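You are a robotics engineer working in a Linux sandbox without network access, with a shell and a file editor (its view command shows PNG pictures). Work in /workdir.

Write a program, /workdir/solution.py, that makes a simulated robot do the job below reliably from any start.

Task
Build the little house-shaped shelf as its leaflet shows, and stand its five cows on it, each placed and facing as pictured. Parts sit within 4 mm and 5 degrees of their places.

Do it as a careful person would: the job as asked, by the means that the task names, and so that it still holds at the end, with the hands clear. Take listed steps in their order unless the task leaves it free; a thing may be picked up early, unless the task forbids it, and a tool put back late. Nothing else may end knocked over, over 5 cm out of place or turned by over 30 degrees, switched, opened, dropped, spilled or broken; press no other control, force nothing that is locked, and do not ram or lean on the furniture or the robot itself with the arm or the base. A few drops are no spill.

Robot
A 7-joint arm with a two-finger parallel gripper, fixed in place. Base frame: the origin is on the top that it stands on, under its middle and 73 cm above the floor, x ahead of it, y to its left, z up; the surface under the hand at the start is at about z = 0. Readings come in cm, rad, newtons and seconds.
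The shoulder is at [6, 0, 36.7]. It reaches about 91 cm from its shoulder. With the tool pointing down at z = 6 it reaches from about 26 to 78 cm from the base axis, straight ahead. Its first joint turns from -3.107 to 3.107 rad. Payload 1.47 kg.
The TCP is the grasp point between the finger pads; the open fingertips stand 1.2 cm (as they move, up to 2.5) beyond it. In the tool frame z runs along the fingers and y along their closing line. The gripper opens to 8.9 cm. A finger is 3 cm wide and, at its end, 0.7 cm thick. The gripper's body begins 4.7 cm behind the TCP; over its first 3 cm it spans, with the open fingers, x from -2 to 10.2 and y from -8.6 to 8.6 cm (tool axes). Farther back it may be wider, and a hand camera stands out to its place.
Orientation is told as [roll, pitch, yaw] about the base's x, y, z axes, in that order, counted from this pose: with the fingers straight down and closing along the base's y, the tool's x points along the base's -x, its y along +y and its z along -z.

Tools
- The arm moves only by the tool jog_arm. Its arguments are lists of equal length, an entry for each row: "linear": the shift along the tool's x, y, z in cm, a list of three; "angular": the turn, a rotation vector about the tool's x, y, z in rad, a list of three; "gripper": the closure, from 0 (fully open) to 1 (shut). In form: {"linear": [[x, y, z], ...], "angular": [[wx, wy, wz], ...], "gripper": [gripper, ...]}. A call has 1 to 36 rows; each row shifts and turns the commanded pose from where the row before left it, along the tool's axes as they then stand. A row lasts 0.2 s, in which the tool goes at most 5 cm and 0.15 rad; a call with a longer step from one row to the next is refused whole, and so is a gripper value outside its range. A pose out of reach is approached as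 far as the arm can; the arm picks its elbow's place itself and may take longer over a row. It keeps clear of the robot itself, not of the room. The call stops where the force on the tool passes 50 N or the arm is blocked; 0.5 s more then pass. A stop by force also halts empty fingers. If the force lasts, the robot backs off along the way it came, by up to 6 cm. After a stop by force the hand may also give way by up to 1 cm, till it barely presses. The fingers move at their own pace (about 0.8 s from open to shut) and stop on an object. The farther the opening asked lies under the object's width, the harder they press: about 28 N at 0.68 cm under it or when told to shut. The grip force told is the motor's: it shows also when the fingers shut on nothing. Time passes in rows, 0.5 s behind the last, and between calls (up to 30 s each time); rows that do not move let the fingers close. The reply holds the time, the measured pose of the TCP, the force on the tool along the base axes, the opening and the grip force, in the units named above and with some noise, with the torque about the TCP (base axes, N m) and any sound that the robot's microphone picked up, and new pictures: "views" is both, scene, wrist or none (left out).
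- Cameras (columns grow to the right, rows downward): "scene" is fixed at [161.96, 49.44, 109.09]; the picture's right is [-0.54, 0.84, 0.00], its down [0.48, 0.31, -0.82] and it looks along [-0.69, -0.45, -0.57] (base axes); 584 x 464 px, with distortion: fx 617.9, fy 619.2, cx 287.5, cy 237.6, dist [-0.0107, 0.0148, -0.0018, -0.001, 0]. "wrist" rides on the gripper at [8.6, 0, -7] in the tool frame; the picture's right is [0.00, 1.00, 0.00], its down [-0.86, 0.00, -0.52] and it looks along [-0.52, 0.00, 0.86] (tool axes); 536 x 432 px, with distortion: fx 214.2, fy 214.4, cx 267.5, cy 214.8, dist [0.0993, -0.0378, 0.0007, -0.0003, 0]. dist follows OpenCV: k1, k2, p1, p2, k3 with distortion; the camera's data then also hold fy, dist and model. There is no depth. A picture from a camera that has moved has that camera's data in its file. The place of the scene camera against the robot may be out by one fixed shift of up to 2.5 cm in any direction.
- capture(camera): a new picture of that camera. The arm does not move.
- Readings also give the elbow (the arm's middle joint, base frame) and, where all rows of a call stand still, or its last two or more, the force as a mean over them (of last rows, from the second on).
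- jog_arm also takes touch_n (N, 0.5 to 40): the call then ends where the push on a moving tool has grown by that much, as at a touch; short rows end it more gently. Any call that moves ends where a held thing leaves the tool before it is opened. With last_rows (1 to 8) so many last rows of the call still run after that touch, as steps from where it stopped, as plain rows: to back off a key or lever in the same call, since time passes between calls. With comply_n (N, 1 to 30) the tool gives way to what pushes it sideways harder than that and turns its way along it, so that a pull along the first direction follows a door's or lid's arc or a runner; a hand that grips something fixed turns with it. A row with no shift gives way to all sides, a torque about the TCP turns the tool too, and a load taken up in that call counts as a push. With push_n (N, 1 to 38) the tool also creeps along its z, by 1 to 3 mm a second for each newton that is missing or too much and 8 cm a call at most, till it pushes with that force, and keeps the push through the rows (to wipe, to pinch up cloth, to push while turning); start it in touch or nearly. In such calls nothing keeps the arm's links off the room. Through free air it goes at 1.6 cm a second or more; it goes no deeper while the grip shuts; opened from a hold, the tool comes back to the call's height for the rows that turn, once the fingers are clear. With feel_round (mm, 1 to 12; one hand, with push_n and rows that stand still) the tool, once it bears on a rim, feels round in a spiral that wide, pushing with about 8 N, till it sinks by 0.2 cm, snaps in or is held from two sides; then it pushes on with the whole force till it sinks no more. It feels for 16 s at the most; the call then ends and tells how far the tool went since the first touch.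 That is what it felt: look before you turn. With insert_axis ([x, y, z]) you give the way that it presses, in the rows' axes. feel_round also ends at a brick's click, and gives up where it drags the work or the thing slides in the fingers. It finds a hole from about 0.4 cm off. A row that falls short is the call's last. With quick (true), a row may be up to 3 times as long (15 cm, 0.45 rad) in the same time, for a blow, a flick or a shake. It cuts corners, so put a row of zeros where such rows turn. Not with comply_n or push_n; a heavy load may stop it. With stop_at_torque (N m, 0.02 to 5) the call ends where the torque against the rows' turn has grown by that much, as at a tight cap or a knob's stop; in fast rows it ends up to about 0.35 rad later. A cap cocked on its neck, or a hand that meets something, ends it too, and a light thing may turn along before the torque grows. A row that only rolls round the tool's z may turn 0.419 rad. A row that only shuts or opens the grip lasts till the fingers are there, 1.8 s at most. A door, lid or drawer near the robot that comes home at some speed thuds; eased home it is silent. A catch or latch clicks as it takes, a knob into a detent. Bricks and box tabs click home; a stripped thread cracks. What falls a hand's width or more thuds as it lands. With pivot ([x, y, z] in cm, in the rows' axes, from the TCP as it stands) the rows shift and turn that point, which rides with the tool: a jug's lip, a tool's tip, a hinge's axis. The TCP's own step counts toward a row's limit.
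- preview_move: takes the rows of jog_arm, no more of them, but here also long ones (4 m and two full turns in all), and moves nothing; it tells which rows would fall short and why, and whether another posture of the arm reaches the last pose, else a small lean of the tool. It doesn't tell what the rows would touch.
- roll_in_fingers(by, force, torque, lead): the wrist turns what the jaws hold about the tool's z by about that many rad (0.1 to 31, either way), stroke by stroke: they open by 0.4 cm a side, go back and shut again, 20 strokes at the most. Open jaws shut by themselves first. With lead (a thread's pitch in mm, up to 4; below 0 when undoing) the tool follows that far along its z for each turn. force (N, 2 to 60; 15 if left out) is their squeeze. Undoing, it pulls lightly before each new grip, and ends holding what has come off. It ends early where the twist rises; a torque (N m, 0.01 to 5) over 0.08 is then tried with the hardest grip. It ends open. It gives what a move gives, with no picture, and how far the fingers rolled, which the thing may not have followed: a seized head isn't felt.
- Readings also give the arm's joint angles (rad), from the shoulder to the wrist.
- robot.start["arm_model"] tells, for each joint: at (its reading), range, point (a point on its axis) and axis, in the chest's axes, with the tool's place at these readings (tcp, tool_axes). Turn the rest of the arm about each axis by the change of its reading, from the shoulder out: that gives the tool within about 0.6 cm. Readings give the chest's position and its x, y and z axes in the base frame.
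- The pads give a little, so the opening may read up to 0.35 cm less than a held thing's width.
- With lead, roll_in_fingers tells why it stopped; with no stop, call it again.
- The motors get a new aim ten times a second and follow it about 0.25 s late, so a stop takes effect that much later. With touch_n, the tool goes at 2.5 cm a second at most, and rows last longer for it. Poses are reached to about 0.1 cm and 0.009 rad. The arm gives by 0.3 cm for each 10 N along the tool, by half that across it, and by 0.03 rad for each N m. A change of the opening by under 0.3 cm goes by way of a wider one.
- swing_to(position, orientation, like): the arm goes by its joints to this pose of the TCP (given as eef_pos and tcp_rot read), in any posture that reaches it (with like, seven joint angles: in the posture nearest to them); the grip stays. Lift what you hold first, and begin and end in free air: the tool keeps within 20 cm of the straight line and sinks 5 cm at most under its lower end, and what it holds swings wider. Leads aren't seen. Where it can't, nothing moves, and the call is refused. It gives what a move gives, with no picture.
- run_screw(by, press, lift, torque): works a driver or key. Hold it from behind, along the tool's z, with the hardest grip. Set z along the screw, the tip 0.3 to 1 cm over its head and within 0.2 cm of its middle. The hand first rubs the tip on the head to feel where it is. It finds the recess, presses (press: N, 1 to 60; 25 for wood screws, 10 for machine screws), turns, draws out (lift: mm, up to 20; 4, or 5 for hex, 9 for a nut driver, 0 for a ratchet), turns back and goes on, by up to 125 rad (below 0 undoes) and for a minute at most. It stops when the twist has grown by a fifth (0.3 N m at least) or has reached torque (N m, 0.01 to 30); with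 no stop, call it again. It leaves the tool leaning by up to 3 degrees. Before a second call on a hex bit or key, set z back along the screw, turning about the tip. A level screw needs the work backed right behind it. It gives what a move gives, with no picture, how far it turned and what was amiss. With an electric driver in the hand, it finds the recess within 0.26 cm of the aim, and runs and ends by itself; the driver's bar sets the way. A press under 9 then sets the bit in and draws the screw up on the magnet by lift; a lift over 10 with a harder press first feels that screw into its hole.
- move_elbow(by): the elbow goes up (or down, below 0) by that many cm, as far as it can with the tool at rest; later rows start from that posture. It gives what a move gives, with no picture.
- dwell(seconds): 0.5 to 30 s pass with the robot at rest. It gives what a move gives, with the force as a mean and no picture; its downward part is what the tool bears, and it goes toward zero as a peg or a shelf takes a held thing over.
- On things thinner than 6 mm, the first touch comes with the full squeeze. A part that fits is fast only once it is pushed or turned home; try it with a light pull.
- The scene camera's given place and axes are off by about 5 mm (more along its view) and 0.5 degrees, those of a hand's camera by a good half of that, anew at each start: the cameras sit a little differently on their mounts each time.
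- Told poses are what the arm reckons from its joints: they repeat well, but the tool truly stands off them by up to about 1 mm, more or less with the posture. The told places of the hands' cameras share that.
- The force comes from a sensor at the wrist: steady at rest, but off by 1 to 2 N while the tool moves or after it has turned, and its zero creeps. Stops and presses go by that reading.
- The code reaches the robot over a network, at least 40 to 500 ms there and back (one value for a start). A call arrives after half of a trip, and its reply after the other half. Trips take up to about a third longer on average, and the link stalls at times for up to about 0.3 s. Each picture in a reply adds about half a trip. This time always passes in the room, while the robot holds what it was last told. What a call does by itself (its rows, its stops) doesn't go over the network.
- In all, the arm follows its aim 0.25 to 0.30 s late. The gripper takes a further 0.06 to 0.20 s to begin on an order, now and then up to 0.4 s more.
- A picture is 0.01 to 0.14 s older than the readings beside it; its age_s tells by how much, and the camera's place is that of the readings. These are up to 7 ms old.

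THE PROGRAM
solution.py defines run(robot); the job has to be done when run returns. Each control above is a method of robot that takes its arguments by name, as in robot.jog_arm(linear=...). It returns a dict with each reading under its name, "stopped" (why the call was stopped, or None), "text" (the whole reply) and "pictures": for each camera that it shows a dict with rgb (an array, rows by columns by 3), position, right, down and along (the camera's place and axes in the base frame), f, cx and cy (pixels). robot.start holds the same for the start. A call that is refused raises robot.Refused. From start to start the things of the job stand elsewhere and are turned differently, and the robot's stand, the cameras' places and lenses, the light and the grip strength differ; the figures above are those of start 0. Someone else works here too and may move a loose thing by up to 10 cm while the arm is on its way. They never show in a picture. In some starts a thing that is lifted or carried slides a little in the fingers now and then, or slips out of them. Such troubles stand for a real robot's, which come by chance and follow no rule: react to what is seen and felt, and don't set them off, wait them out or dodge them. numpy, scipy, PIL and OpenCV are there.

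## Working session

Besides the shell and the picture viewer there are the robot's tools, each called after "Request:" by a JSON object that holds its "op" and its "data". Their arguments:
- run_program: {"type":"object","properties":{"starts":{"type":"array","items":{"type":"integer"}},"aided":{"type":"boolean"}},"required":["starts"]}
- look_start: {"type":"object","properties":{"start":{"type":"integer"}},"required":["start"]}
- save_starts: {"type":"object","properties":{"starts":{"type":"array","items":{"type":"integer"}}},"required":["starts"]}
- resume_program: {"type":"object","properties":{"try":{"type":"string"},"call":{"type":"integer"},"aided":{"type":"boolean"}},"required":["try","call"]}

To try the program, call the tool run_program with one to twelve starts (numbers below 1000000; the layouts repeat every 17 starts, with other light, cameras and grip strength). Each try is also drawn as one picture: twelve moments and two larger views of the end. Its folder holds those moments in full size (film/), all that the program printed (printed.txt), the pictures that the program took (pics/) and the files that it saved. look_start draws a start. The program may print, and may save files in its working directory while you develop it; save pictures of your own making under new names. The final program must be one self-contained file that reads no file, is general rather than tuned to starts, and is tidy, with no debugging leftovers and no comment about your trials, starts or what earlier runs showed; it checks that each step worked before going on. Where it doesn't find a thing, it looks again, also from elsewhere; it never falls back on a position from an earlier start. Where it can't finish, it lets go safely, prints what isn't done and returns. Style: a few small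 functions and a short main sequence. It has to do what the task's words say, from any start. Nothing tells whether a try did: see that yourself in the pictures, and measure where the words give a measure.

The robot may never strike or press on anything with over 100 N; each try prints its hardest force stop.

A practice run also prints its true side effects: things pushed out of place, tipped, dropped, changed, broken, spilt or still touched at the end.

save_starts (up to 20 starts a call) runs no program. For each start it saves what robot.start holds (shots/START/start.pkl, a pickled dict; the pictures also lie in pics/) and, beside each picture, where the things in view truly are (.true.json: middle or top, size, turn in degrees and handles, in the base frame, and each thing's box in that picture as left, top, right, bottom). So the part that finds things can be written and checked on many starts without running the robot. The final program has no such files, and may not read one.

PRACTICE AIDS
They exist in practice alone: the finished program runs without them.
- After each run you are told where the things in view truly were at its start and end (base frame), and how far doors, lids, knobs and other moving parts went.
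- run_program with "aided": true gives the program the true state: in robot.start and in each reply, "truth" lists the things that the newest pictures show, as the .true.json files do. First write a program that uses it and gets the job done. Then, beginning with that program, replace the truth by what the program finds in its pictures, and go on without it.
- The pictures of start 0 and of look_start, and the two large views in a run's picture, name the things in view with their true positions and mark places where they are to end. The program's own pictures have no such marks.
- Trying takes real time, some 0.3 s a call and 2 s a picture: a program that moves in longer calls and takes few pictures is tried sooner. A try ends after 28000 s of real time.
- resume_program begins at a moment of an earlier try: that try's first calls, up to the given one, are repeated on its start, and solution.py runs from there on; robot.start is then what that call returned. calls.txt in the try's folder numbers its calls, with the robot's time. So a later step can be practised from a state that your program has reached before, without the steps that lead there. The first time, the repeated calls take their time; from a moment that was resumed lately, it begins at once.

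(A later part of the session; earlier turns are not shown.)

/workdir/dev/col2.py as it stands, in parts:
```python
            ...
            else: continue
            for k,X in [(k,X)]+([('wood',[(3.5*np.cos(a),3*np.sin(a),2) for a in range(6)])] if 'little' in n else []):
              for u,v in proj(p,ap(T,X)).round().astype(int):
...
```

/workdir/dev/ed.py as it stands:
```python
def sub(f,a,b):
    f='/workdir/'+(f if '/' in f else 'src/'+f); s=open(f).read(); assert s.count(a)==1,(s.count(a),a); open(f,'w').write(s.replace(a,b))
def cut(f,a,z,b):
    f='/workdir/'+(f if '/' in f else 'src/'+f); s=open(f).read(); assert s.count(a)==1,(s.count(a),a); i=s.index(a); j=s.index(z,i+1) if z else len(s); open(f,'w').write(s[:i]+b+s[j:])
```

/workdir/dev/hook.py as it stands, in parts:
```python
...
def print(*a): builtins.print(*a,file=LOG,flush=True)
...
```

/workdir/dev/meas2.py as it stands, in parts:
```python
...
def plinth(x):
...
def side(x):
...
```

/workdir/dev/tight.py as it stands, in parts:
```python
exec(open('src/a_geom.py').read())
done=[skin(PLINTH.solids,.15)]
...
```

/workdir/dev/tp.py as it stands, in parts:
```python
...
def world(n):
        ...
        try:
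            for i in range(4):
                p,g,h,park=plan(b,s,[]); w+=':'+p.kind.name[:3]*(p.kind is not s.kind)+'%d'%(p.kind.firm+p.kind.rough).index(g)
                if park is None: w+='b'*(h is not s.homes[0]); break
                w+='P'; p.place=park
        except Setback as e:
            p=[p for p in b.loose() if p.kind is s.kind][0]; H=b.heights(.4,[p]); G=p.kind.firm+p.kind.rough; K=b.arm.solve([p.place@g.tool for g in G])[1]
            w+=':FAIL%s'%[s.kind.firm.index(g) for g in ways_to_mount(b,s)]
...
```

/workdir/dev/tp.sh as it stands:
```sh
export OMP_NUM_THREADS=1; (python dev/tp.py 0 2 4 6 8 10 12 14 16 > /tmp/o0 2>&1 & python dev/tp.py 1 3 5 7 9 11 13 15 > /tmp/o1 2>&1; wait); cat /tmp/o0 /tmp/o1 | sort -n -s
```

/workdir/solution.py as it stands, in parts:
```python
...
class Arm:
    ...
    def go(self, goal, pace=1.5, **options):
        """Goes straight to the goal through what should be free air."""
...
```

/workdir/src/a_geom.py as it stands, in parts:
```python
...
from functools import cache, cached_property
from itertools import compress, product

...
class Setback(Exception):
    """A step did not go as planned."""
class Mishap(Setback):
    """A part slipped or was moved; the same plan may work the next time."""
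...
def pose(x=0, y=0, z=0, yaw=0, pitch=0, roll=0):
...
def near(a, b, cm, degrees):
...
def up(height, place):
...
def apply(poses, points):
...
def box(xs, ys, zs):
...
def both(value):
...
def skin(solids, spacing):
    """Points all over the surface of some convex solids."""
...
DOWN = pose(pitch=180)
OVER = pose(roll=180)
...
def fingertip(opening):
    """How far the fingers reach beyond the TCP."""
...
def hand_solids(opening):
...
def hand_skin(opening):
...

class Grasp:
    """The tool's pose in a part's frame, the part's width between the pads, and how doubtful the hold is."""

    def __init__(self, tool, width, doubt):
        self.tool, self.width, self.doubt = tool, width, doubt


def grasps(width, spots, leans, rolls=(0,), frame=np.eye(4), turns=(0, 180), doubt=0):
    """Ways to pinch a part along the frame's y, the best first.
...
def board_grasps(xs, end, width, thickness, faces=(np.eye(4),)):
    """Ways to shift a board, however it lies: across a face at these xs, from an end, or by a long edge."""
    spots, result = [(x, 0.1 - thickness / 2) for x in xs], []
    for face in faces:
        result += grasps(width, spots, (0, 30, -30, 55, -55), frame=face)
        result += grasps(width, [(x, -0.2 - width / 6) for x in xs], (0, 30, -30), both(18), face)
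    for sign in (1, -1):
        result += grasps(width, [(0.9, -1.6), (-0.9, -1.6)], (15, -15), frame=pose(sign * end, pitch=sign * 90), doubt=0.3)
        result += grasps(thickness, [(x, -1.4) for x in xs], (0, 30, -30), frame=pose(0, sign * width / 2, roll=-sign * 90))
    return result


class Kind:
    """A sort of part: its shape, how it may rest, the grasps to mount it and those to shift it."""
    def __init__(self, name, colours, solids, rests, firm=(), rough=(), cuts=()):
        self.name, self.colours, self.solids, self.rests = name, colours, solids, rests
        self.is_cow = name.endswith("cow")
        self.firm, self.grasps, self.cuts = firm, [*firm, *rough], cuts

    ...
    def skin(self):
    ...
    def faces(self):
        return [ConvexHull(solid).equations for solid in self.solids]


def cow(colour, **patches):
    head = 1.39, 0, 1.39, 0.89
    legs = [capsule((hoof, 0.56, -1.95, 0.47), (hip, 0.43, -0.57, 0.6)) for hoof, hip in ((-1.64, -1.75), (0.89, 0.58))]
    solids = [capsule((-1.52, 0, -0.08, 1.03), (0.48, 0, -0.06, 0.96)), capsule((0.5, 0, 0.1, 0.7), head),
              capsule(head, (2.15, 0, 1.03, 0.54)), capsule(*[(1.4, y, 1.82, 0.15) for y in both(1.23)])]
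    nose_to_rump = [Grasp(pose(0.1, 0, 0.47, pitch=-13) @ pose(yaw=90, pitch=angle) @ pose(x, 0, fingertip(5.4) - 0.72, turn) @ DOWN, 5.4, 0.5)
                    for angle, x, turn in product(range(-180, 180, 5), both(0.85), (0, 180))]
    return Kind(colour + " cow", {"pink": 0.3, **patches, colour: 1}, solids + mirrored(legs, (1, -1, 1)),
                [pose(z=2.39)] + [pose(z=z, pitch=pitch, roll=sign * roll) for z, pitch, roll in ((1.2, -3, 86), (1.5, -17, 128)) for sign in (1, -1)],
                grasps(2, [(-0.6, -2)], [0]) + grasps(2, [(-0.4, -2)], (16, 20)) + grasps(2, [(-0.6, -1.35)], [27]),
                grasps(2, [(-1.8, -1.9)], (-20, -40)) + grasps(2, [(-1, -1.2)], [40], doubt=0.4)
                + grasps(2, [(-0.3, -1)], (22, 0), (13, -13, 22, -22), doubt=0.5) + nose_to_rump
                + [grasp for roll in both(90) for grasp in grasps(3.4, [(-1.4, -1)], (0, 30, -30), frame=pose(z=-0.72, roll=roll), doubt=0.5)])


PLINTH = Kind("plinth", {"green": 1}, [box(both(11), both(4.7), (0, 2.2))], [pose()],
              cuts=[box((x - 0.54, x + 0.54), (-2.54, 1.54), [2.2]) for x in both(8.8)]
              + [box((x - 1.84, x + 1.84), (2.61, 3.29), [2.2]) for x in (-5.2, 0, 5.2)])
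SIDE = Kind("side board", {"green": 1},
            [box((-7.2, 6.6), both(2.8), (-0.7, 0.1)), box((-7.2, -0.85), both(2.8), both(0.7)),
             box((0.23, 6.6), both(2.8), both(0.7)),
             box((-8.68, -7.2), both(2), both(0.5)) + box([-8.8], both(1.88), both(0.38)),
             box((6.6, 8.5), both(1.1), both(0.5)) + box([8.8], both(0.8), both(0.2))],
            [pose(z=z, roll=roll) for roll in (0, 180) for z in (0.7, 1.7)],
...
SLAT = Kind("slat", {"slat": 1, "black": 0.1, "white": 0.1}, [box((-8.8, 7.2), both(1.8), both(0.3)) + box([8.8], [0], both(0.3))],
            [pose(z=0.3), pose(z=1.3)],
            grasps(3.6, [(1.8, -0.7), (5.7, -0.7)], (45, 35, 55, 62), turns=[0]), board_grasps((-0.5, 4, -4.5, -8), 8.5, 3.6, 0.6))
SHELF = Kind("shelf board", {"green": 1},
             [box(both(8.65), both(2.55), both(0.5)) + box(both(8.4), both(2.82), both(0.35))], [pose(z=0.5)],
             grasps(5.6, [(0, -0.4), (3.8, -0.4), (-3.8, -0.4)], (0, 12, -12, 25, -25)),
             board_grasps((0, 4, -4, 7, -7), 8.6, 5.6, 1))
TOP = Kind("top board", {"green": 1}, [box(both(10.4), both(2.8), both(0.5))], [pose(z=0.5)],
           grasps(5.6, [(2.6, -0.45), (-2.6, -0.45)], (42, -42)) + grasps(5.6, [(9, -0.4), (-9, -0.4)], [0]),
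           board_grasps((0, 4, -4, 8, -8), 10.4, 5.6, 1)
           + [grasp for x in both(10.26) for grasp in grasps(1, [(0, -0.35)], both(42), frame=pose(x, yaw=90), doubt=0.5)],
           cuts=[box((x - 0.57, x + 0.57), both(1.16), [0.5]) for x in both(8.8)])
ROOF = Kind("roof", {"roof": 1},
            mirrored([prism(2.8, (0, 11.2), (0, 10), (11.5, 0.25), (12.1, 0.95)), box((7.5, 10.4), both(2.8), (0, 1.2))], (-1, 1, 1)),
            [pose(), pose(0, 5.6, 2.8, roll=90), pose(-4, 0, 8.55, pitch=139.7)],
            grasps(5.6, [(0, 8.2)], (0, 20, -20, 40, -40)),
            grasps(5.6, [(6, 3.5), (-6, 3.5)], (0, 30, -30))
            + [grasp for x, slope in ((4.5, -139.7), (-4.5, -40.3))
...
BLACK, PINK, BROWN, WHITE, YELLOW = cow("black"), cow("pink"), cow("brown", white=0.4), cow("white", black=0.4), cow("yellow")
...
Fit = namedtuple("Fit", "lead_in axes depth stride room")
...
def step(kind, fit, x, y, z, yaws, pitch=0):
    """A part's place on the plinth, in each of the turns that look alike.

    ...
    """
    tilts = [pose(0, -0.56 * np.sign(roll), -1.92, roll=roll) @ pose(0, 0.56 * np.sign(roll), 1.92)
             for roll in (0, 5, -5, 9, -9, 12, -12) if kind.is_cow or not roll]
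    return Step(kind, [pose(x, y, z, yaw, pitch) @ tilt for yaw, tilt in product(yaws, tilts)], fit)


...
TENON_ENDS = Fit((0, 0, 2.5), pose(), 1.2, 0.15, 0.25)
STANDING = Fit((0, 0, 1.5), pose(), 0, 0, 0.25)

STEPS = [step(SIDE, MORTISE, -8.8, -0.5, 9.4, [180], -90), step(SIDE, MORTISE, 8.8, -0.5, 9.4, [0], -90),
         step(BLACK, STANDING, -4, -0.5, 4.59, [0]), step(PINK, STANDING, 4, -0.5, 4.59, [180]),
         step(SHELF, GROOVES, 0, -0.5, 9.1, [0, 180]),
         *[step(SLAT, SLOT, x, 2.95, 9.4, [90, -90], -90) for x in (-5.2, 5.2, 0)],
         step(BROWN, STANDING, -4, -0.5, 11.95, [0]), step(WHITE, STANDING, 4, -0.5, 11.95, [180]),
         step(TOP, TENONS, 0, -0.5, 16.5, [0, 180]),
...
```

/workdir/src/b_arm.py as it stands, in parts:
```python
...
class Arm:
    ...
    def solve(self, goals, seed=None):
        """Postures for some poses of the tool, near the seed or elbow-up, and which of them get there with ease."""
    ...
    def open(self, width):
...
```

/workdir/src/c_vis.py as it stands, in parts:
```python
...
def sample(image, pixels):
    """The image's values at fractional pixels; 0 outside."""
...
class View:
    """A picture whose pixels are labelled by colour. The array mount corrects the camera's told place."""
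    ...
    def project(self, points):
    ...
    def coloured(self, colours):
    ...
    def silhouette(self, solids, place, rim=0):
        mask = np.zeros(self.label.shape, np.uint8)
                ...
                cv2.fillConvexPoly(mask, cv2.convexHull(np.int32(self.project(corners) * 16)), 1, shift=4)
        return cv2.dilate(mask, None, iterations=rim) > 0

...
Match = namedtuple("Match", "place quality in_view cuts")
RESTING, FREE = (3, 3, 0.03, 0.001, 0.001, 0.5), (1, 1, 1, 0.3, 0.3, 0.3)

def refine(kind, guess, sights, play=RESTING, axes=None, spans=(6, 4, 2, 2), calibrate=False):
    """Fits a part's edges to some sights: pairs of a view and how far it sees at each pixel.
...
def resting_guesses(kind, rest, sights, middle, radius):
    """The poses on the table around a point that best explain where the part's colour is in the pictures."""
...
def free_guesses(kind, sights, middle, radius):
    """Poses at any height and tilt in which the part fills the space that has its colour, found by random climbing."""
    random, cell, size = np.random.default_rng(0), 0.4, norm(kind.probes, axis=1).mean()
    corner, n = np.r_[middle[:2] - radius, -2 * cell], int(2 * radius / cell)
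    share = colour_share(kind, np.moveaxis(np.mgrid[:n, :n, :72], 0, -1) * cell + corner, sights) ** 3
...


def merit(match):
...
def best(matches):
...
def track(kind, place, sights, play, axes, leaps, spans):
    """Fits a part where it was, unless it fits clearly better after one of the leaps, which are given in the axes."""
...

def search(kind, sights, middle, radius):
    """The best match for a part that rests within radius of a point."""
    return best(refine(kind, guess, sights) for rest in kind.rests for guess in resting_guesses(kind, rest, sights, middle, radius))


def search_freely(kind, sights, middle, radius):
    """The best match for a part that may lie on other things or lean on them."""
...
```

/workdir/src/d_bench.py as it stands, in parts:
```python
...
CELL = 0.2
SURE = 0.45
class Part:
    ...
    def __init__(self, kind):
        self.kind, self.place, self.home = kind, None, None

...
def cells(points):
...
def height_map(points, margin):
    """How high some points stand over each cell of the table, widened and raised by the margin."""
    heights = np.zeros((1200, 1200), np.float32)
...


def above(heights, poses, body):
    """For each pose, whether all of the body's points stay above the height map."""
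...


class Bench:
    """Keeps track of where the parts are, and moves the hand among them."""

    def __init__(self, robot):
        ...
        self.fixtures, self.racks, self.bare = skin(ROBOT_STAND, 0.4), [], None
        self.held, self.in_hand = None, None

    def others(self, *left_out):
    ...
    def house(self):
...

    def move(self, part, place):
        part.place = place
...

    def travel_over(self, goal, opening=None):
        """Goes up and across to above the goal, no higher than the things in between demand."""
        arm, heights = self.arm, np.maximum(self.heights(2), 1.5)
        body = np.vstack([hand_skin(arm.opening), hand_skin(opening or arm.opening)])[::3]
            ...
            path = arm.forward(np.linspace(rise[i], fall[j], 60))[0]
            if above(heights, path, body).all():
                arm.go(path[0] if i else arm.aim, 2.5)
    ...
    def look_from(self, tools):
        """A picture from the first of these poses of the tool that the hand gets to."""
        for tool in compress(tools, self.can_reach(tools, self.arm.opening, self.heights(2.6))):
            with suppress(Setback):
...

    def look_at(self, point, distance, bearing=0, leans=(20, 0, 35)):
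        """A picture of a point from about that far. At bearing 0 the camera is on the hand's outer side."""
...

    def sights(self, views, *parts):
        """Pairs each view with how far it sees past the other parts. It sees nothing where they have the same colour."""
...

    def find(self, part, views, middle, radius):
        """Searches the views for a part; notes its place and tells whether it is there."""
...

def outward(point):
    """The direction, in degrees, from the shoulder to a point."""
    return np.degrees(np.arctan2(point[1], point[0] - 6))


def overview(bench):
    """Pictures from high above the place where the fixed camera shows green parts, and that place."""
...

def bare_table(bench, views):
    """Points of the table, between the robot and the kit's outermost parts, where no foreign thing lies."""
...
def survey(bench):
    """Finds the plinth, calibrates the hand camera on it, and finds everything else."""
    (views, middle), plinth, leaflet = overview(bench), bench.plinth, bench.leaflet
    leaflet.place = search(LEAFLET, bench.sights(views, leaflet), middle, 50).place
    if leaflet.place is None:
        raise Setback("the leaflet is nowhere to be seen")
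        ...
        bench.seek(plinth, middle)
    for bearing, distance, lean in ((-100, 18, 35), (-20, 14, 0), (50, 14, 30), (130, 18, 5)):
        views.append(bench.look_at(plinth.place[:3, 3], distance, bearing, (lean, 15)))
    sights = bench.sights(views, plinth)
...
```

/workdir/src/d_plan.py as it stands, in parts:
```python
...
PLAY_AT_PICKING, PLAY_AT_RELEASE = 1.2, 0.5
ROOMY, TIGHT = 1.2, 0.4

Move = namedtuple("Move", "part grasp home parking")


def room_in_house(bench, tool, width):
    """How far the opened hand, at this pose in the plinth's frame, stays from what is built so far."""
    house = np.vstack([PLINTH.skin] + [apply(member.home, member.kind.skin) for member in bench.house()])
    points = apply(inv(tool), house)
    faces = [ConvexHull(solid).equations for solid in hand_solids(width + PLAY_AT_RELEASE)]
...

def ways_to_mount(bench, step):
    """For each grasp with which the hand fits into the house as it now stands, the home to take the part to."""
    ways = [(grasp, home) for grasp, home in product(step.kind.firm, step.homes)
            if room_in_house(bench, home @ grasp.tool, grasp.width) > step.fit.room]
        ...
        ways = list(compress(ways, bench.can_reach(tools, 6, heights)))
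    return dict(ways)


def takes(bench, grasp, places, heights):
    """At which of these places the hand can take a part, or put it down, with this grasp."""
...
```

```bash
cd /workdir/dev && cat > p.py <<'E'
from ed import *
f='c_vis.py'
cut(f,'def search(kind',None,'''def search(kind, sights, middle, radius):
    """Matches for a part that rests on the table within radius of a point."""
    return [refine(kind, guess, sights) for rest in kind.rests for guess in resting_guesses(kind, rest, sights, middle, radius)]


''')
sub(f,'''    corner, n = np.r_[middle[:2] - radius, -2 * cell], int(2 * radius / cell)''','''    corner, n = np.r_[middle[:2] - radius - 2 * size, -2 * cell], int((2 * radius + 4 * size) / cell)''')
f='d_bench.py'
sub(f,'self.kind, self.place, self.home = kind, None, None','self.kind, self.place, self.home, self.astray = kind, None, None, False')
cut(f,'    """How high some points','    return cv2.dilate','''    """How high some points stand over each cell of the table, widened by the margin and raised by a bit less."""
    heights = np.zeros((1200, 1200), np.float32)
    np.maximum.at(heights, cells(points), np.float32(points[:, 2] + margin - 0.45))
''')
cut(f,'def above(','class Bench','''def above(heights, place, body):
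    """Whether all points of a body at that place stay above the height map."""
    return all((points[:, 2] > heights[cells(points)]).all() for points in (apply(place, body[::stride]) for stride in (37, 1)))


def way_out(tool, height):
    """The shift that raises the tool by that height without moving it across its pads."""
    way = (0, 0, 1) - tool[2, 1] * tool[:3, 1]
    return pose(*way * height / max(way[2], 0.3))


def outward(point):
    """The direction, in degrees, from the shoulder to a point."""
    return np.degrees(np.arctan2(point[1], point[0] - 6))


''')
sub(f,'self.held, self.in_hand = None, None','self.held, self.grasp, self.in_hand = None, None, None')
cut(f,'    def move(self','    def travel_over','''    def undone(self):
        return [step for step in STEPS if not any(part.home is step.homes[0] for part in self.parts)]

    def move(self, part, place):
        """Notes a part's new place. Boards that look alike from both faces count as face up."""
        part.place = place @ OVER if part.kind in (SLAT, SHELF, TOP) and place[2, 2] < 0 else place
        for member in self.house() if part is self.plinth else ():
            member.place = place @ member.home

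    def is_home(self, part, tolerance):
        """Counts the part as mounted if it is that close to where a step wants it."""
        for step in self.undone():
            homes = step.homes[:1] if part.kind.is_cow else step.homes
            if step.kind is part.kind and any(near(self.plinth.place @ home, part.place, tolerance, 14 * tolerance) for home in homes):
                part.place, part.home = self.plinth.place @ homes[0], homes[0]
        return part.home is not None

    def heights(self, margin, left_out=()):
        return height_map(np.vstack([self.fixtures] + [part.points for part in self.others(*left_out)]), margin)

    def can_reach(self, tools, openings, heights):
        """Which poses of the tool are clear of everything and in reach, also from a little above."""
        tools, openings, good = np.array(tools), np.broadcast_to(openings, len(tools)), np.ones(len(tools), bool)
        for lift in (0, 4):
            for i in np.flatnonzero(good):
                tools[i] = way_out(tools[i], lift) @ tools[i] if lift else tools[i]
                good[i] = tools[i, 2, 2] < 0.2 and above(heights, tools[i], hand_skin(openings[i]))
            if good.any():
                good[good] = self.arm.solve(tools[good])[1]
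        return good

''')
sub(f,'if above(heights, path, body).all():','if all(above(heights, tool, body) for tool in path):')
sub(f,'np.maximum(self.heights(2), 1.5)','np.maximum(self.heights(2.2), 1.5)')
sub(f,'self.heights(2.6)','self.heights(2.8)')
cut(f,'    def look_at(','    def sights','''    def look_at(self, point, distance, bearing, leans):
        """A picture of a point from about that far. The hand leans toward the bearing, and the camera is on its other side."""
        return self.look_from([pose(*point, bearing + turn, lean) @ pose(z=distance + back) @ DOWN
                               for back, turn, lean in product((0, 6, 14, 25), (0, 25, -25, 60, -60, 120, -120), leans)])

    def look_at_house(self, point, distance, *slants):
        """Pictures of a point in the house. A slant tells how far to the side and to the front of it the camera is, in degrees."""
        back = np.degrees(np.arctan2(*self.plinth.place[1::-1, 1]))
        return [self.look_at(apply(self.plinth.place, [point])[0], distance, back + side + 180 * (front < 20),
                             abs(front - 20) + np.array([0, -10, 10])) for side, front in slants]

    def overview(self, middle):
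        """Pictures of the whole table around a point, from high above."""
        return [self.look_from([pose(6, yaw=outward(middle) + turn) @ pose(reach, 0, 41, 180, 26) @ DOWN for reach in (42, 36)])
                for turn in (-50, -20, 10, 40)]

''')
cut(f,'    def find(self','def bare_table','''    def quarry(self, part, views):
        """A part's shape and the sights to fit it to. The plinth and the green boards on it are seen as one."""
        frame = [member for member in self.house() if part is self.plinth and member.kind.colours == PLINTH.colours]
        solids = PLINTH.solids + [apply(member.home, solid) for member in frame for solid in member.kind.solids]
        kind = Kind("house", PLINTH.colours, solids, PLINTH.rests, cuts=PLINTH.cuts[min(len(frame), 2):]) if frame else part.kind
        return kind, self.sights(views, part, *frame)

    def find(self, part, views, middle, radius, fallen=False):
        """Searches the views for a part, notes its place and tells whether it is there. A fallen part may lie on other things."""
        kind, sights = self.quarry(part, views)
        match, known = best(search(kind, sights, middle, radius)), [part.place] * (part.place is not None)
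        if fallen:
            guesses = [*free_guesses(kind, sights, middle, radius), *known] + [match.place] * (match.place is not None)
            other = best(refine(kind, guess, sights, FREE) for guess in guesses)
            match = other if merit(other) > merit(match) + 0.08 else match
        elif known:
            unmoved = refine(kind, part.place, sights)
            match = unmoved if merit(unmoved) > min(merit(match) - 0.05, 0.7) else match
        if match.quality > SURE and match.in_view > 0.3:
            self.move(part, match.place)
            return True
        return False

    def check(self, part, views, play=RESTING):
        """Fits a part that should be close to its noted place."""
        return refine(part.kind, part.place, self.sights(views, part), play)

    def follow_plinth(self, views):
        """The house slides easily, so each picture of it updates its place."""
        plinth, (kind, sights) = self.plinth, self.quarry(self.plinth, views)
        match = track(kind, plinth.place, sights, (0.1, 0.1, 0.001, 0.001, 0.001, 0.01), plinth.place,
                      [pose(x, y) for x, y in product((-1.2, 0, 1.2), repeat=2)], (4, 2, 2))
        if match.quality > SURE:
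            self.move(plinth, match.place)
        elif match.in_view > 0.15:
            plinth.astray = True
            raise Mishap("the plinth is not where it was")

    def notice_changes(self, view):
        """Follows the loose parts near the hand that the view shows to have moved."""
        for part in self.loose():
            if near(part.place, self.arm.tool, 25, 181):
                match = self.check(part, [view])
                if match.quality < SURE / 2 and match.in_view > 0.5:
                    self.find(part, [view], part.place[:3, 3], 12)

    def seek(self, part, middle, views=()):
        """Looks for a part from three sides of a point, and moves on to what looks most like it till it is found."""
        tried, seen = [], []
        while middle is not None and len(tried) < 5:
            close = [self.look_at(middle, 16, outward(middle) + side, (-8, 5, 20, 35)) for side in (70, 180, -70)]
            if self.find(part, [*close, *views], middle, 10, part is not self.plinth):
                part.astray = False
                return
            tried.append(middle)
            seen += close + (self.overview(tried[0]) if len(tried) == 2 else [])
            hint = best(match for match in search(*self.quarry(part, seen), tried[0], 25 * min(len(tried), 3))
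                        if norm(match.place[:3, 3] - tried, axis=1).min() > 5 and norm(match.place[:3, 3]) < 95).place
            middle = None if hint is None else hint[:3, 3]
        raise Setback(f"the {part.kind.name} is nowhere to be seen")

    def take_stock(self):
        """Checks the house from the front, and finds the parts that have gone astray."""
        views = self.look_at_house((0, 0, 9), 20, (20, 50), (-20, 45))
        if self.plinth.astray:
            self.seek(self.plinth, self.plinth.place[:3, 3], views)
        self.follow_plinth(views)
        for part in self.house():
            match = self.check(part, views, SEATED)
            if match.in_view > 0.4 and not (match.quality > SURE / 2 and near(match.place, part.place, 0.6, 10)):
                part.home, part.astray = None, True
        for part in self.loose():
            if part.astray:
                self.seek(part, part.place[:3, 3], views)
                self.is_home(part, 0.4)


def kit_middle(robot):
    """Where the fixed camera shows the green parts."""
    scene = View(robot.start["pictures"]["scene"], np.zeros(6))
    ground = np.array(box(range(-85, 86), range(-85, 86), [1]))
    green = ground[(sample(scene.coloured(PLINTH.colours), scene.project(ground)) > 0.9) & (norm(ground, axis=1) < 85)]
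    return np.median(green, axis=0) if len(green) > 50 else np.array(robot.start["eef_pos"])


''')
cut(f,'    (views, middle), plinth','    if leaflet.place is None','''    arm, plinth, leaflet, middle = bench.arm, bench.plinth, bench.leaflet, kit_middle(bench.arm.robot)
    arm.go(up(41 - arm.aim[2, 3], arm.aim), 3)
    views = bench.overview(middle)
    leaflet.place = best(search(*bench.quarry(leaflet, views), middle, 50)).place
''')
sub(f,'''    for bearing, distance, lean in ((-100, 18, 35), (-20, 14, 0), (50, 14, 30), (130, 18, 5)):
        views.append(bench.look_at(plinth.place[:3, 3], distance, bearing, (lean, 15)))''','''    for side, distance, lean in ((80, 18, 35), (160, 14, 0), (230, 14, 30), (310, 18, 5)):
        views.append(bench.look_at(plinth.place[:3, 3], distance, outward(middle) + side, (lean, 15)))''')
sub('c_vis.py','RESTING, FREE = (3, 3, 0.03, 0.001, 0.001, 0.5), (1, 1, 1, 0.3, 0.3, 0.3)','RESTING, SEATED, FREE = (3, 3, 0.03, 0.001, 0.001, 0.5), (0.3, 0.3, 0.1, 0.02, 0.02, 0.1), (1, 1, 1, 0.3, 0.3, 0.3)')

f='d_plan.py'
sub(f,'    return dict(ways)','    return dict(reversed(ways))')
cut(f,'def takes(',None,'''def takes(bench, options, places, heights, play=PLAY_AT_PICKING):
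    """For each of these grasps and each place of a part, whether the hand gets there."""
    tools = [place @ grasp.tool for grasp, place in product(options, places)]
    return bench.can_reach(tools, np.repeat([grasp.width + play for grasp in options], len(places)), heights).reshape(len(options), len(places))


def parking_places(bench, part):
    """Free places on the battens and on the table where a part can be put down, the best first."""
    places = [place @ pose(yaw=yaw) for (kind, place), yaw in product(bench.racks, (0, 180))
              if kind is part.kind and all(gap(apply(place, kind.skin), other.points) > 0.8 for other in bench.others(part))]
    taken = [other.points for other in bench.others(part)] + [apply(place, kind.skin) for kind, place in bench.racks]
    taken = cKDTree(np.vstack([bench.fixtures, *taken])[::3, :2])
    spots = np.array([spot for spot in bench.bare.data[::7] if 26 < norm(spot) < 74])
    spots = spots[np.argsort(0.05 * norm(spots - part.place[:2, 3], axis=1) - np.minimum(taken.query(spots)[0], 12))]
    spots = np.delete(spots, cKDTree(spots).query_pairs(2, output_type="ndarray")[:, 1], axis=0)

    def is_free(place):
        points = apply(place, part.kind.skin[::20])[:, :2]
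        return bench.bare.query(points)[0].max() < 1.5 and taken.query(points, distance_upper_bound=3)[0].min() > 2.2

    for rest in part.kind.rests:
        if apply(rest, part.kind.skin)[:, 2].min() < 0.5:
            places += islice(filter(is_free, (pose(*spot, 0, yaw) @ rest for spot, yaw in product(spots[:60], range(0, 360, 30)))), 200)
    return places


def parking_move(bench, part, options, places):
    """A move that takes the part, with one of the grasps, to the first of the places that the hand gets to; or None."""
    for margin in (ROOMY, TIGHT):
        heights = bench.heights(margin, [part])
        for grasp in options:
            for place in compress(places, takes(bench, [grasp], places, heights, PLAY_AT_RELEASE)[0]):
                return Move(part, grasp, None, place)
    return None


def approaches(bench, part):
    """For each grasp that only loose parts could hinder: the grasp, its risk, and the parts in its way."""
    loose = [other for other in bench.loose() if other is not part and near(part.place, other.place, 35, 181)]
    maps = {other: height_map(other.points, TIGHT) for other in loose}
    on_top = [other for other in loose if other.place[2, 3] > part.place[2, 3] and gap(part.points, other.points) < 0.05]
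    roomy = bench.heights(ROOMY, [part])
    for grasp in compress(part.kind.grasps, takes(bench, part.kind.grasps, [part.place], bench.heights(TIGHT, bench.loose()))):
        tool, hand = part.place @ grasp.tool, hand_skin(grasp.width + PLAY_AT_PICKING)
        blockers = [other for other in loose if other in on_top or not above(maps[other], tool, hand)]
        yield Approach(grasp, grasp.doubt + 0.4 * (not above(roomy, tool, hand)) + len(blockers), blockers)


def clear_away(bench, part, hand, failed, depth=2):
    """A move that helps to get a part out of the way of the hand, given as points; or None."""
    hand = hand[hand[:, 2] < part.points[:, 2].max() + 2]
    places = [place for place in parking_places(bench, part) if gap(hand, apply(place, part.kind.probes)) > 4]
    for grasp, _, blockers in sorted(approaches(bench, part), key=lambda way: way.risk + 0.5 * failed.count(way.grasp))[:12]:
        move = parking_move(bench, part, [grasp], places)
        if move and blockers:
            move = depth and clear_away(bench, blockers[0], np.vstack([hand, hand_at(part, grasp)]), failed, depth - 1)
        if move:
            return move
    return None


def hand_at(part, grasp):
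    return apply(part.place @ grasp.tool, hand_skin(grasp.width))


def plan(bench, step, failed):
    """The next move toward a step: the part goes home, or to where it is easier to take, or one in its way is put aside."""
    ways = ways_to_mount(bench, step)

    @cache
    def handy_places(part, stops):
        """Where to put the part down, so that it gets home with so many stops on the way."""
        places, heights, onward = parking_places(bench, part), bench.heights(ROOMY, [part]), list(ways)
        if stops > 1:
            onward = takes(bench, part.kind.grasps, handy_places(part, 1)[:30], heights, PLAY_AT_RELEASE).any(axis=1)
            onward = list(compress(part.kind.grasps, onward))
        return list(compress(places, takes(bench, [grasp for grasp in onward if failed.count(grasp) < 2], places, heights).any(axis=0)))

    options = [(risk + 0.9 * stops + 0.5 * failed.count(grasp) + 1e-4 * step.kind.grasps.index(grasp), part, grasp, blockers, stops)
               for part in bench.loose() if part.kind is step.kind
               for grasp, risk, blockers in approaches(bench, part) for stops in ((0,) if grasp in ways else (1, 2))]
    for _, part, grasp, blockers, stops in sorted(options, key=lambda option: option[0]):
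        move = parking_move(bench, part, [grasp], handy_places(part, stops)) if stops else Move(part, grasp, ways[grasp], None)
        if move and blockers:
            move = clear_away(bench, blockers[0], hand_at(part, grasp), failed)
        if move:
            return move
    raise Setback(f"the hand cannot get at the {step.kind.name}")


''')
sub(f,'Move = namedtuple("Move", "part grasp home parking")\n','''Approach = namedtuple("Approach", "grasp risk blockers")
Move = namedtuple("Move", "part grasp home parking")


def gap(some, others):
    """How far apart two sets of points are, seen from above."""
    return cKDTree(some[::5, :2]).query(others[::5, :2], distance_upper_bound=5)[0].min()
''')
sub('a_geom.py','import compress, product','import compress, islice, product')
sub('d_bench.py','''def outward(point):
    """The direction, in degrees, from the shoulder to a point."""
    return np.degrees(np.arctan2(point[1], point[0] - 6))


class''','''def outward(point):
    """The direction, in degrees, from the shoulder to a point."""
    return np.degrees(np.arctan2(point[1], point[0] - 6))


class''')
sub('dev/tp.py',"w+='b'*(h is not s.homes[0])","w+=' bcdefg'[[h is x for x in s.homes].index(True)].strip()")
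s=open('tp.py').read().replace('(p.kind.firm+p.kind.rough)','p.kind.grasps').replace("; H=b.heights(.4,[p]); G=p.kind.firm+p.kind.rough; K=b.arm.solve([p.place@g.tool for g in G])[1]","").replace('range(4)','range(6)'); open('tp.py','w').write(s)
E
python p.py; cd ..; grep -c "def outward" src/d_bench.py; cat > dev/tg.py <<'E'
# self-collision and pad-contact test of the grasps
exec(open('src/a_geom.py').read())
for k in (SIDE,SLAT,SHELF,TOP,ROOF,BLACK):
    bad=[];w=[]
    for i,g in enumerate(k.grasps):
        P=apply(inv(g.tool),k.skin); F=[ConvexHull(s).equations for s in hand_solids(g.width+1.2)]
        d=min((f[:,:3]@P.T+f[:,3:]).max(0).min() for f in F)
        if d<.2: bad.append((i,round(float(d),2)))
        Q=P[(abs(P[:,0])<1.45)&(P[:,2]<fingertip(g.width))&(P[:,2]>fingertip(g.width)-4.2)]
        if not len(Q) or abs(np.ptp(Q[:,1])-g.width)>.3 or abs(Q[:,1].max()+Q[:,1].min())>.4: w.append((i,len(Q) and (round(float(Q[:,1].min()),1),round(float(Q[:,1].max()),1))))
    print(k.name,len(k.grasps),'HIT',bad[:12],len(bad),'WIDTH',w[:8],len(w),[round(float(apply(r,k.skin)[:,2].min()),2) for r in k.rests])
E
python dev/tg.py; time sh dev/tp.sh
```

```text
1
side board 268 HIT [(35, -0.67), (49, -0.66), (123, -0.67), (137, -0.67)] 4 WIDTH [] 0 [0.0, 1.0, -0.0, 1.0]
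slat 160 HIT [(17, -0.35), (41, -0.8), (46, -1.0)] 3 WIDTH [(97, 0), (98, 0), (101, 0), (102, 0), (129, 0), (130, 0), (133, 0), (134, 0)] 8 [0.0, 1.0]
shelf board 216 HIT [(39, -0.4), (49, -0.84), (68, -0.4), (78, -0.84)] 4 WIDTH [(141, 0), (142, 0), (145, 0), (146, 0), (179, 0), (180, 0), (183, 0), (184, 0)] 8 [0.0]
top board 206 HIT [(1, 0.05), (6, 0.05), (21, -0.86), (31, -0.85), (50, -0.86), (60, -0.84), (198, -0.27), (199, -0.27), (200, -0.27), (201, -0.27), (202, -0.27), (203, -0.27)] 14 WIDTH [(123, 0), (124, 0), (127, 0), (128, 0), (161, 0), (162, 0), (165, 0), (166, 0)] 16 [0.0]
roof 58 HIT [(12, -0.23), (14, -0.23), (18, -0.23), (20, -0.23), (38, -1.06), (42, -1.06), (46, -0.78), (47, -1.15), (49, -0.47), (50, -1.15), (51, -0.96), (52, -0.47)] 16 WIDTH [] 0 [0.0, -0.0, -0.0]
black cow 330 HIT [(18, 0.06), (19, 0.06), (20, 0.04), (21, 0.04), (26, 0.06), (27, 0.06), (28, 0.04), (29, 0.04), (320, -0.12), (323, -0.12), (326, -0.13), (329, -0.13)] 12 WIDTH [(12, (-1.4, 1.4)), (13, (-1.4, 1.4)), (18, (-1.3, 1.1)), (19, (-1.1, 1.3)), (20, (-1.5, 1.3)), (21, (-1.3, 1.5)), (26, (-1.1, 1.3)), (27, (-1.3, 1.1))] 14 [-0.03, -0.01, -0.01, -0.23, -0.2]
0 16 sid:3 sid:6 bla:6f pin:6f she:1 sla:0b sla:roo0P:0b sla:13P:0b bro:FAIL[] whi:FAIL[] top:203P:1 yel:9P:0 roo:0
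1 12 sid:2 sid:0 bla:6f pin:6f she:1 sla:0b sla:0b sla:0b bro:FAIL[] whi:FAIL[] top:2 yel:0 roo:0
2 14 sid:2 sid:0 bla:0P:6f pin:6f she:1 sla:roo0P:0b sla:0b sla:0b bro:FAIL[] whi:FAIL[] top:0 yel:0 roo:0
3 13 sid:16P:0 sid:23P:0 bla:6f pin:133P:6f she:1 sla:0b sla:0b sla:0b bro:FAIL[] whi:FAIL[] top:0 yel:0 roo:0
4 13 sid:38P:3 sid:257P:16P:0 bla:6f pin:6f she:1 sla:0b sla:0b sla:0b bro:FAIL[] whi:FAIL[] top:2 yel:0 roo:0
5 15 sid:21P:3 sid:16P:0 bla:6f pin:6f she:1 sla:0b sla:0b sla:1b bro:FAIL[] whi:FAIL[] top:0 yel:0 roo:0
6 13 sid:2 sid:0 bla:192P:6f pin:0P:6f she:1 sla:0b sla:0b sla:0b bro:FAIL[] whi:FAIL[] top:0 yel:0 roo:0
7 16 sid:2 sid:0 bla:6f pin:6f she:1 sla:roo0P:0b sla:1b sla:8P:0b bro:FAIL[] whi:FAIL[] top:0 yel:8P:0 roo:0
8 14 sid:3 sid:16P:0 bla:6f pin:6f she:1 sla:0b sla:9P:0b sla:8P:0b bro:FAIL[] whi:FAIL[] top:1 yel:1 roo:0
9 18 sid:0 sid:0 bla:0P:6f pin:0P:6f she:1 sla:FAIL[7, 6, 5, 4, 3, 2, 0] sla:10P:1b sla:10P:1b bro:FAIL[] whi:FAIL[] top:0 yel:0 roo:3
10 13 sid:0 sid:16P:0 bla:6f pin:6f she:1 sla:0b sla:0b sla:1b bro:FAIL[] whi:FAIL[] top:0 yel:0 roo:0
11 12 sid:1 sid:0 bla:6f pin:6f she:1 sla:1b sla:10P:1b sla:8P:1b bro:FAIL[] whi:FAIL[] top:0 yel:0 roo:2
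12 19 sid:16P:0 sid:257P:16P:0 bla:6f pin:0P:6f she:1 sla:2b sla:0b sla:0b bro:FAIL[] whi:FAIL[] top:2 yel:3 roo:0
13 12 sid:0 sid:0 bla:6f pin:6f she:10 sla:0b sla:0b sla:1b bro:FAIL[] whi:FAIL[] top:1 yel:0 roo:1
14 14 sid:0 sid:3P:6 bla:0P:6f pin:6f she:5 sla:0b sla:1b sla:9P:1b bro:FAIL[] whi:FAIL[] top:0 yel:0 roo:0
15 20 sid:0 sid:263P:2P:0 bla:6f pin:FAIL[6] she:1 sla:FAIL[] sla:0b sla:5 bro:FAIL[] whi:FAIL[] top:0 yel:0 roo:0
16 12 sid:16P:0 sid:16P:0 bla:6f pin:6f she:1 sla:0b sla:1b sla:9P:0b bro:FAIL[] whi:FAIL[] top:2 yel:0 roo:0
real	2m11.184s
user	3m43.092s
sys	0m26.299s
```

```bash
cd /workdir && cat > /tmp/rm.py <<'E'
__name__='x'
exec(open('dev/tp.py').read())
b=world(1)
for n,s in enumerate(STEPS):
    if n in (2,3,8,9):
        print(s.kind.name)
        for x,z,l in ([(-.4,-2,12),(-.4,-2,16),(-.5,-2,20),(-.6,-1.7,24),(-.6,-1.35,27)] if n<5 else [(-.6,-1.35,27),(-.5,-1.35,27),(-.7,-1.35,30),(-.6,-1.2,28),(-.4,-1.2,24),(-.8,-1.5,30),(-.8,-1.2,33),(-.5,-1.5,24)]):
            print((x,z,l),*[[round(float(room_in_house(b,h@g.tool,2)),2) for h in s.homes if h[1,2]<.01] for g in grasps(2,[(x,z)],[l])])
    p=[p for p in b.loose() if p.kind is s.kind][0]; p.home=s.homes[0]; p.place=b.plinth.place@p.home
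E
python /tmp/rm.py
```

```text
black cow
(-0.4, -2, 12) [-0.46, -0.31, 0.2, 0.16] [-0.82, -0.82, -0.82, -0.82]
(-0.4, -2, 16) [-0.43, -0.31, 0.21, 0.16] [-0.05, -0.08, -0.08, -0.08]
(-0.5, -2, 20) [-0.47, -0.31, 0.25, 0.18] [-0.22, -0.28, -0.3, -0.33]
(-0.6, -1.7, 24) [-0.4, -0.29, -0.13, 0.33] [-0.48, -0.53, -0.54, -0.53]
(-0.6, -1.35, 27) [-0.85, -0.85, -0.06, 0.61] [-0.6, -0.64, -0.63, -0.64]
pink cow
(-0.4, -2, 12) [-0.46, -0.31, 0.2, 0.16] [-0.82, -0.82, -0.82, -0.82]
(-0.4, -2, 16) [-0.43, -0.31, 0.21, 0.16] [-0.05, -0.08, -0.08, -0.08]
(-0.5, -2, 20) [-0.47, -0.31, 0.25, 0.18] [-0.22, -0.27, -0.28, -0.31]
(-0.6, -1.7, 24) [-0.4, -0.27, -0.13, 0.33] [-0.48, -0.53, -0.54, -0.53]
(-0.6, -1.35, 27) [-0.85, -0.81, -0.04, 0.6] [-0.6, -0.64, -0.63, -0.64]
brown cow
(-0.6, -1.35, 27) [-0.75, -0.5, -0.06, 0.23] [-0.75, -0.69, -0.71, -0.61]
(-0.5, -1.35, 27) [-0.72, -0.46, -0.02, 0.27] [-0.75, -0.77, -0.78, -0.67]
(-0.7, -1.35, 30) [-0.68, -0.41, -0.0, 0.33] [-0.99, -1.0, -1.0, -0.99]
(-0.6, -1.2, 28) [-0.63, -0.36, 0.02, 0.38] [-0.72, -0.74, -0.76, -0.64]
(-0.4, -1.2, 24) [-0.7, -0.46, -0.05, 0.25] [-0.7, -0.61, -0.6, -0.47]
(-0.8, -1.5, 30) [-0.69, -0.54, -0.15, 0.18] [-0.83, -0.86, -0.86, -0.86]
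(-0.8, -1.2, 33) [-0.68, -0.28, 0.16, 0.38] [-1.08, -1.09, -1.08, -1.08]
(-0.5, -1.5, 24) [-0.87, -0.66, -0.22, 0.04] [-0.87, -0.66, -0.54, -0.51]
white cow
(-0.6, -1.35, 27) [-0.65, -0.5, -0.09, 0.24] [-0.66, -0.69, -0.71, -0.68]
(-0.5, -1.35, 27) [-0.62, -0.47, -0.05, 0.27] [-0.75, -0.78, -0.78, -0.77]
(-0.7, -1.35, 30) [-0.68, -0.42, -0.03, 0.31] [-0.99, -1.0, -1.0, -0.99]
(-0.6, -1.2, 28) [-0.57, -0.39, 0.02, 0.36] [-0.72, -0.74, -0.76, -0.73]
(-0.4, -1.2, 24) [-0.65, -0.45, -0.07, 0.25] [-0.65, -0.61, -0.6, -0.57]
(-0.8, -1.5, 30) [-0.69, -0.57, -0.15, 0.17] [-0.83, -0.86, -0.86, -0.86]
(-0.8, -1.2, 33) [-0.68, -0.28, 0.15, 0.38] [-1.08, -1.09, -1.09, -1.07]
(-0.5, -1.5, 24) [-0.8, -0.66, -0.26, 0.05] [-0.8, -0.66, -0.47, -0.47]
```

```bash
cd /workdir/dev && cat > p.py <<'E'
from ed import *
f='a_geom.py'
sub(f,'grasps(2, [(-0.6, -2)], [0]) + grasps(2, [(-0.4, -2)], (16, 20)) + grasps(2, [(-0.6, -1.35)], [27]),',
 'grasps(2, [(-0.6, -2)], [0]) + grasps(2, [(-0.45, -2)], [18]) + grasps(2, [(-0.65, -1.4), (-0.6, -1.25)], [27]) + grasps(2, [(-0.8, -1.2)], [32]),')
sub(f,' + grasps(2, [(-1, -1.2)], [40], doubt=0.4)','')
sub(f,'(0, 5, -5, 9, -9, 12, -12)','(0, 11, -11, 13, -13)')
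sub(f,'STANDING = Fit((0, 0, 1.5), pose(), 0, 0, 0.25)','STANDING = Fit((0, 0, 1.5), pose(), 0, 0, 0.3)')
sub(f,'''        result += grasps(width, [(x, -0.2 - width / 6) for x in xs], (0, 30, -30), both(18), face)
''','''        result += grasps(width, [(x, thickness / 2 - 0.35) for x in xs], (0, 15, -15), frame=face, doubt=0.5)
        for roll in (10, 20, 32):
            result += grasps(width, [(x, 0.25 - thickness / 2 - width * roll / 120) for x in xs], (0, 25, -25), both(roll), face)
''')
sub(f,'self.firm, self.grasps, self.cuts = firm, [*firm, *rough], cuts','self.firm, self.rough, self.cuts = firm, rough, cuts')
sub(f,'''        return [ConvexHull(solid).equations for solid in self.solids]
''','''        return [ConvexHull(solid).equations for solid in self.solids]

    @cached_property
    def grasps(self):
        """The firm grasps, and the rough ones in which nothing but the pads meets the part."""
        return self.firm + [grasp for grasp in self.rough if room(grasp.tool, grasp.width + 1, self.skin[::2]) > 0.1
                            and room(grasp.tool, grasp.width - 0.8, self.skin[::2]) < -0.1]
''')
sub(f,'''class Grasp:''','''@cache
def hand_faces(opening):
    return [ConvexHull(solid).equations for solid in hand_solids(opening)]


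def room(tool, opening, points):
    """How far the hand stays from some points."""
    points = apply(inv(tool), points).T
    return min((faces[:, :3] @ points + faces[:, 3:]).max(axis=0).min() for faces in hand_faces(opening))


class Grasp:''')
cut(f,'           board_grasps((0, 4, -4, 8, -8), 10.4, 5.6, 1)\n','           cuts=[box((x - 0.57','           board_grasps((0, 4, -4, 8, -8), 10.4, 5.6, 1),\n')
f='d_plan.py'
cut(f,'    points = apply(inv(tool), house)','\n\ndef ways_to','    return room(tool, width + PLAY_AT_RELEASE, house)\n')
E
python p.py; cd ..; time sh dev/tp.sh; cat dev/maps.py | head -40
```

```text
0 15 sid:3 sid:6 bla:4b pin:4b she:1 sla:0b sla:roo0P:0b sla:13P:0b bro:0P:4d whi:5e top:FAIL[11, 10, 9, 8, 7, 6, 5, 4, 3, 2, 1, 0] yel:11P:0 roo:0
1 9 sid:2 sid:0 bla:4b pin:4b she:1 sla:0b sla:0b sla:0b bro:161P:4d whi:2P:5e top:2 yel:0 roo:0
2 11 sid:2 sid:0 bla:0P:4b pin:4b she:1 sla:roo0P:0b sla:0b sla:0b bro:1P:4d whi:5e top:0 yel:0 roo:0
3 9 sid:16P:0 sid:23P:0 bla:4b pin:125P:4b she:1 sla:0b sla:0b sla:0b bro:10P:4d whi:12P:5e top:0 yel:0 roo:0
4 11 sid:37P:3 sid:493P:16P:0 bla:4b pin:4b she:1 sla:0b sla:0b sla:0b bro:4d whi:2P:5e top:2 yel:0 roo:0
5 8 sid:21P:3 sid:16P:0 bla:4b pin:4b she:1 sla:0b sla:0b sla:1b bro:4d whi:11P:5e top:0 yel:0 roo:0
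6 9 sid:2 sid:0 bla:184P:4b pin:0P:4b she:1 sla:0b sla:0b sla:0b bro:roo0P:4d whi:8c top:0 yel:0 roo:0
7 12 sid:2 sid:0 bla:4b pin:4b she:1 sla:roo0P:0b sla:1b sla:8P:0b bro:FAIL[8] whi:0P:5e top:0 yel:10P:0 roo:0
8 10 sid:3 sid:16P:0 bla:4b pin:4b she:1 sla:0b sla:9P:0b sla:8P:0b bro:1P:4d whi:5e top:1 yel:1 roo:0
9 20 sid:0 sid:0 bla:0P:4b pin:0P:4b she:1 sla:FAIL[7, 6, 5, 4, 3, 2, 0] sla:10P:1b sla:10P:1b bro:0P:4d whi:5e top:0 yel:0 roo:3
10 6 sid:0 sid:16P:0 bla:4b pin:4b she:1 sla:0b sla:0b sla:1b bro:4d whi:8c top:0 yel:0 roo:0
11 7 sid:1 sid:0 bla:5b pin:4b she:1 sla:1b sla:10P:1b sla:8P:1b bro:0P:4d whi:5e top:0 yel:0 roo:2
12 14 sid:16P:0 sid:493P:16P:0 bla:4b pin:0P:4b she:1 sla:2b sla:0b sla:0b bro:4d whi:0P:5e top:2 yel:4 roo:0
13 5 sid:0 sid:0 bla:4b pin:4b she:10 sla:0b sla:0b sla:1b bro:4d whi:8c top:1 yel:0 roo:1
14 9 sid:0 sid:3P:6 bla:0P:4b pin:4b she:5 sla:0b sla:1b sla:9P:1b bro:1P:4d whi:0P:5e top:0 yel:0 roo:0
15 23 sid:0 sid:99P:2P:0 bla:4b pin:FAIL[8, 5, 4] she:1 sla:FAIL[] sla:0b sla:5 bro:4d whi:0P:5e top:0 yel:0 roo:0
16 8 sid:16P:0 sid:16P:0 bla:4b pin:4b she:1 sla:0b sla:1b sla:9P:0b bro:4d whi:13P:5e top:2 yel:0 roo:0
from tp import *
ims=[]
for n in list(range(17)):
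    b=world(n); H=b.heights(.2); x0=int(-20/CELL+600); y0=int((b.plinth.place[1,3]-55)/CELL+600)
    im=cv2.applyColorMap(np.uint8(np.clip(np.sqrt(H)*48,0,255)),cv2.COLORMAP_TURBO); im[H==0]=255
    cv2.circle(im,(600,630),360,(0,0,0)); im=cv2.resize(np.rot90(im[x0:x0+580,y0:y0+520]).copy(),(348,312),interpolation=cv2.INTER_AREA)
    cv2.putText(im,str(n),(310,20),0,.7,(0,0,0),2); im[0]=im[:,0]=0; ims.append(im)
ims.append(im*0)
cv2.imwrite('v/a.png',np.vstack([np.hstack(ims[i:i+6]) for i in (0,6,12)]))
real	1m36.966s
user	3m4.590s
sys	0m5.746s
```

```bash
cd /workdir && cat > dev/why.py <<'E'
# why.py n:step ...  state before that step, map + reasons
import sys; A=sys.argv[1:]; __name__='x'
exec(open('dev/tp.py').read()); ims=[]
for a in A:
    n,k=map(int,a.split(':')); b=world(n)
    for s in STEPS[:k]:
        try:
            for i in range(6):
                p,g,h,park=plan(b,s,[])
                if park is None: break
                p.place=park
        except Setback: p=[p for p in b.loose() if p.kind is s.kind][0]
        p.home=s.homes[0]; p.place=b.plinth.place@p.home
    s=STEPS[k]; W=ways_to_mount(b,s); print(a,s.kind.name,'ways',[s.kind.firm.index(g) for g in W])
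    for p in b.loose():
        if p.kind is s.kind:
            print(' at',p.place[:2,3].round(0),'IK',b.arm.solve([p.place@g.tool for g in s.kind.firm])[1]*1,'places',len(parking_places(b,p)),[(s.kind.grasps.index(w.grasp),round(w.risk,1),[o.kind.name[:3] for o in w.blockers]) for w in sorted(approaches(b,p),key=lambda w:w.risk)][:6])
    H=b.heights(.5); x0=int(-20/CELL+600); y0=int((b.plinth.place[1,3]-55)/CELL+600)
    im=cv2.applyColorMap(np.uint8(np.clip(np.sqrt(H)*48,0,255)),cv2.COLORMAP_TURBO); im[H==0]=255
    for q in zip(*cells(b.bare.data)): im[q]=0
    for p in b.loose():
        if p.kind.is_cow: c=cells(apply(p.place,[(0,0,0),(6,0,0)])); cv2.arrowedLine(im,(c[1][0],c[0][0]),(c[1][1],c[0][1]),(0,0,255*(p.kind is s.kind)),2)
    cv2.circle(im,(600,630),360,(0,0,0)); im=np.rot90(im[x0:x0+580,y0:y0+520]).copy(); cv2.putText(im,a,(500,20),0,.7,(0,0,0),2); im[0]=im[:,0]=0; ims.append(im)
while len(ims)%3 and len(ims)>3: ims.append(im*0)
cv2.imwrite('v/a.png',np.vstack([np.hstack(ims[i:i+3]) for i in range(0,len(ims),3)]))
E
python dev/why.py 0:10 7:8 9:5 15:3 15:5 1:8
```

```text
0:10 top board ways [11, 10, 9, 8, 7, 6, 5, 4, 3, 2, 1, 0]
 at [ 65. -46.] IK [0 0 0 0 0 0 0 0 0 0 0 0] places 64 []
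7:8 brown cow ways [8]
 at [ 54. -55.] IK [0 0 0 0 1 1 1 1 1 1] places 999 []
9:5 slat ways [7, 6, 5, 4, 3, 2, 0]
 at [ 20. -59.] IK [0 1 0 0 0 0 0 0] places 196 [(9, 0.0, []), (10, 0.0, []), (14, 0.0, []), (15, 0.0, []), (18, 0.0, []), (19, 0.0, [])]
 at [ 18. -65.] IK [0 0 0 0 0 0 0 0] places 197 [(10, 0.0, []), (15, 0.0, []), (18, 0.0, []), (19, 0.0, []), (23, 0.0, []), (24, 0.0, [])]
 at [ 16. -72.] IK [0 0 0 0 0 0 0 0] places 195 [(10, 0.0, []), (15, 0.0, []), (19, 0.0, []), (24, 0.0, []), (29, 0.0, []), (31, 0.0, [])]
15:3 pink cow ways [8, 5, 4]
 at [ 84. -30.] IK [0 0 0 0 0 0 0 0 0 0] places 1000 []
15:5 slat ways []
 at [ 35. -21.] IK [1 1 1 1 1 1 1 1] places 202 [(9, 0.0, []), (10, 0.0, []), (11, 0.0, []), (14, 0.0, []), (15, 0.0, []), (18, 0.0, [])]
 at [ 28. -21.] IK [1 1 1 1 1 1 1 1] places 202 [(9, 0.0, []), (10, 0.0, []), (14, 0.0, []), (15, 0.0, []), (18, 0.0, []), (19, 0.0, [])]
 at [ 21. -21.] IK [1 1 1 1 1 1 1 1] places 202 [(9, 0.0, []), (10, 0.0, []), (14, 0.0, []), (15, 0.0, []), (18, 0.0, []), (20, 0.0, [])]
1:8 brown cow ways [8, 5, 4]
 at [ 40. -22.] IK [1 1 1 1 1 1 1 1 1 1] places 1000 [(161, 0.5, []), (165, 0.5, []), (167, 0.5, []), (169, 0.5, []), (171, 0.5, []), (172, 0.5, [])]
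```

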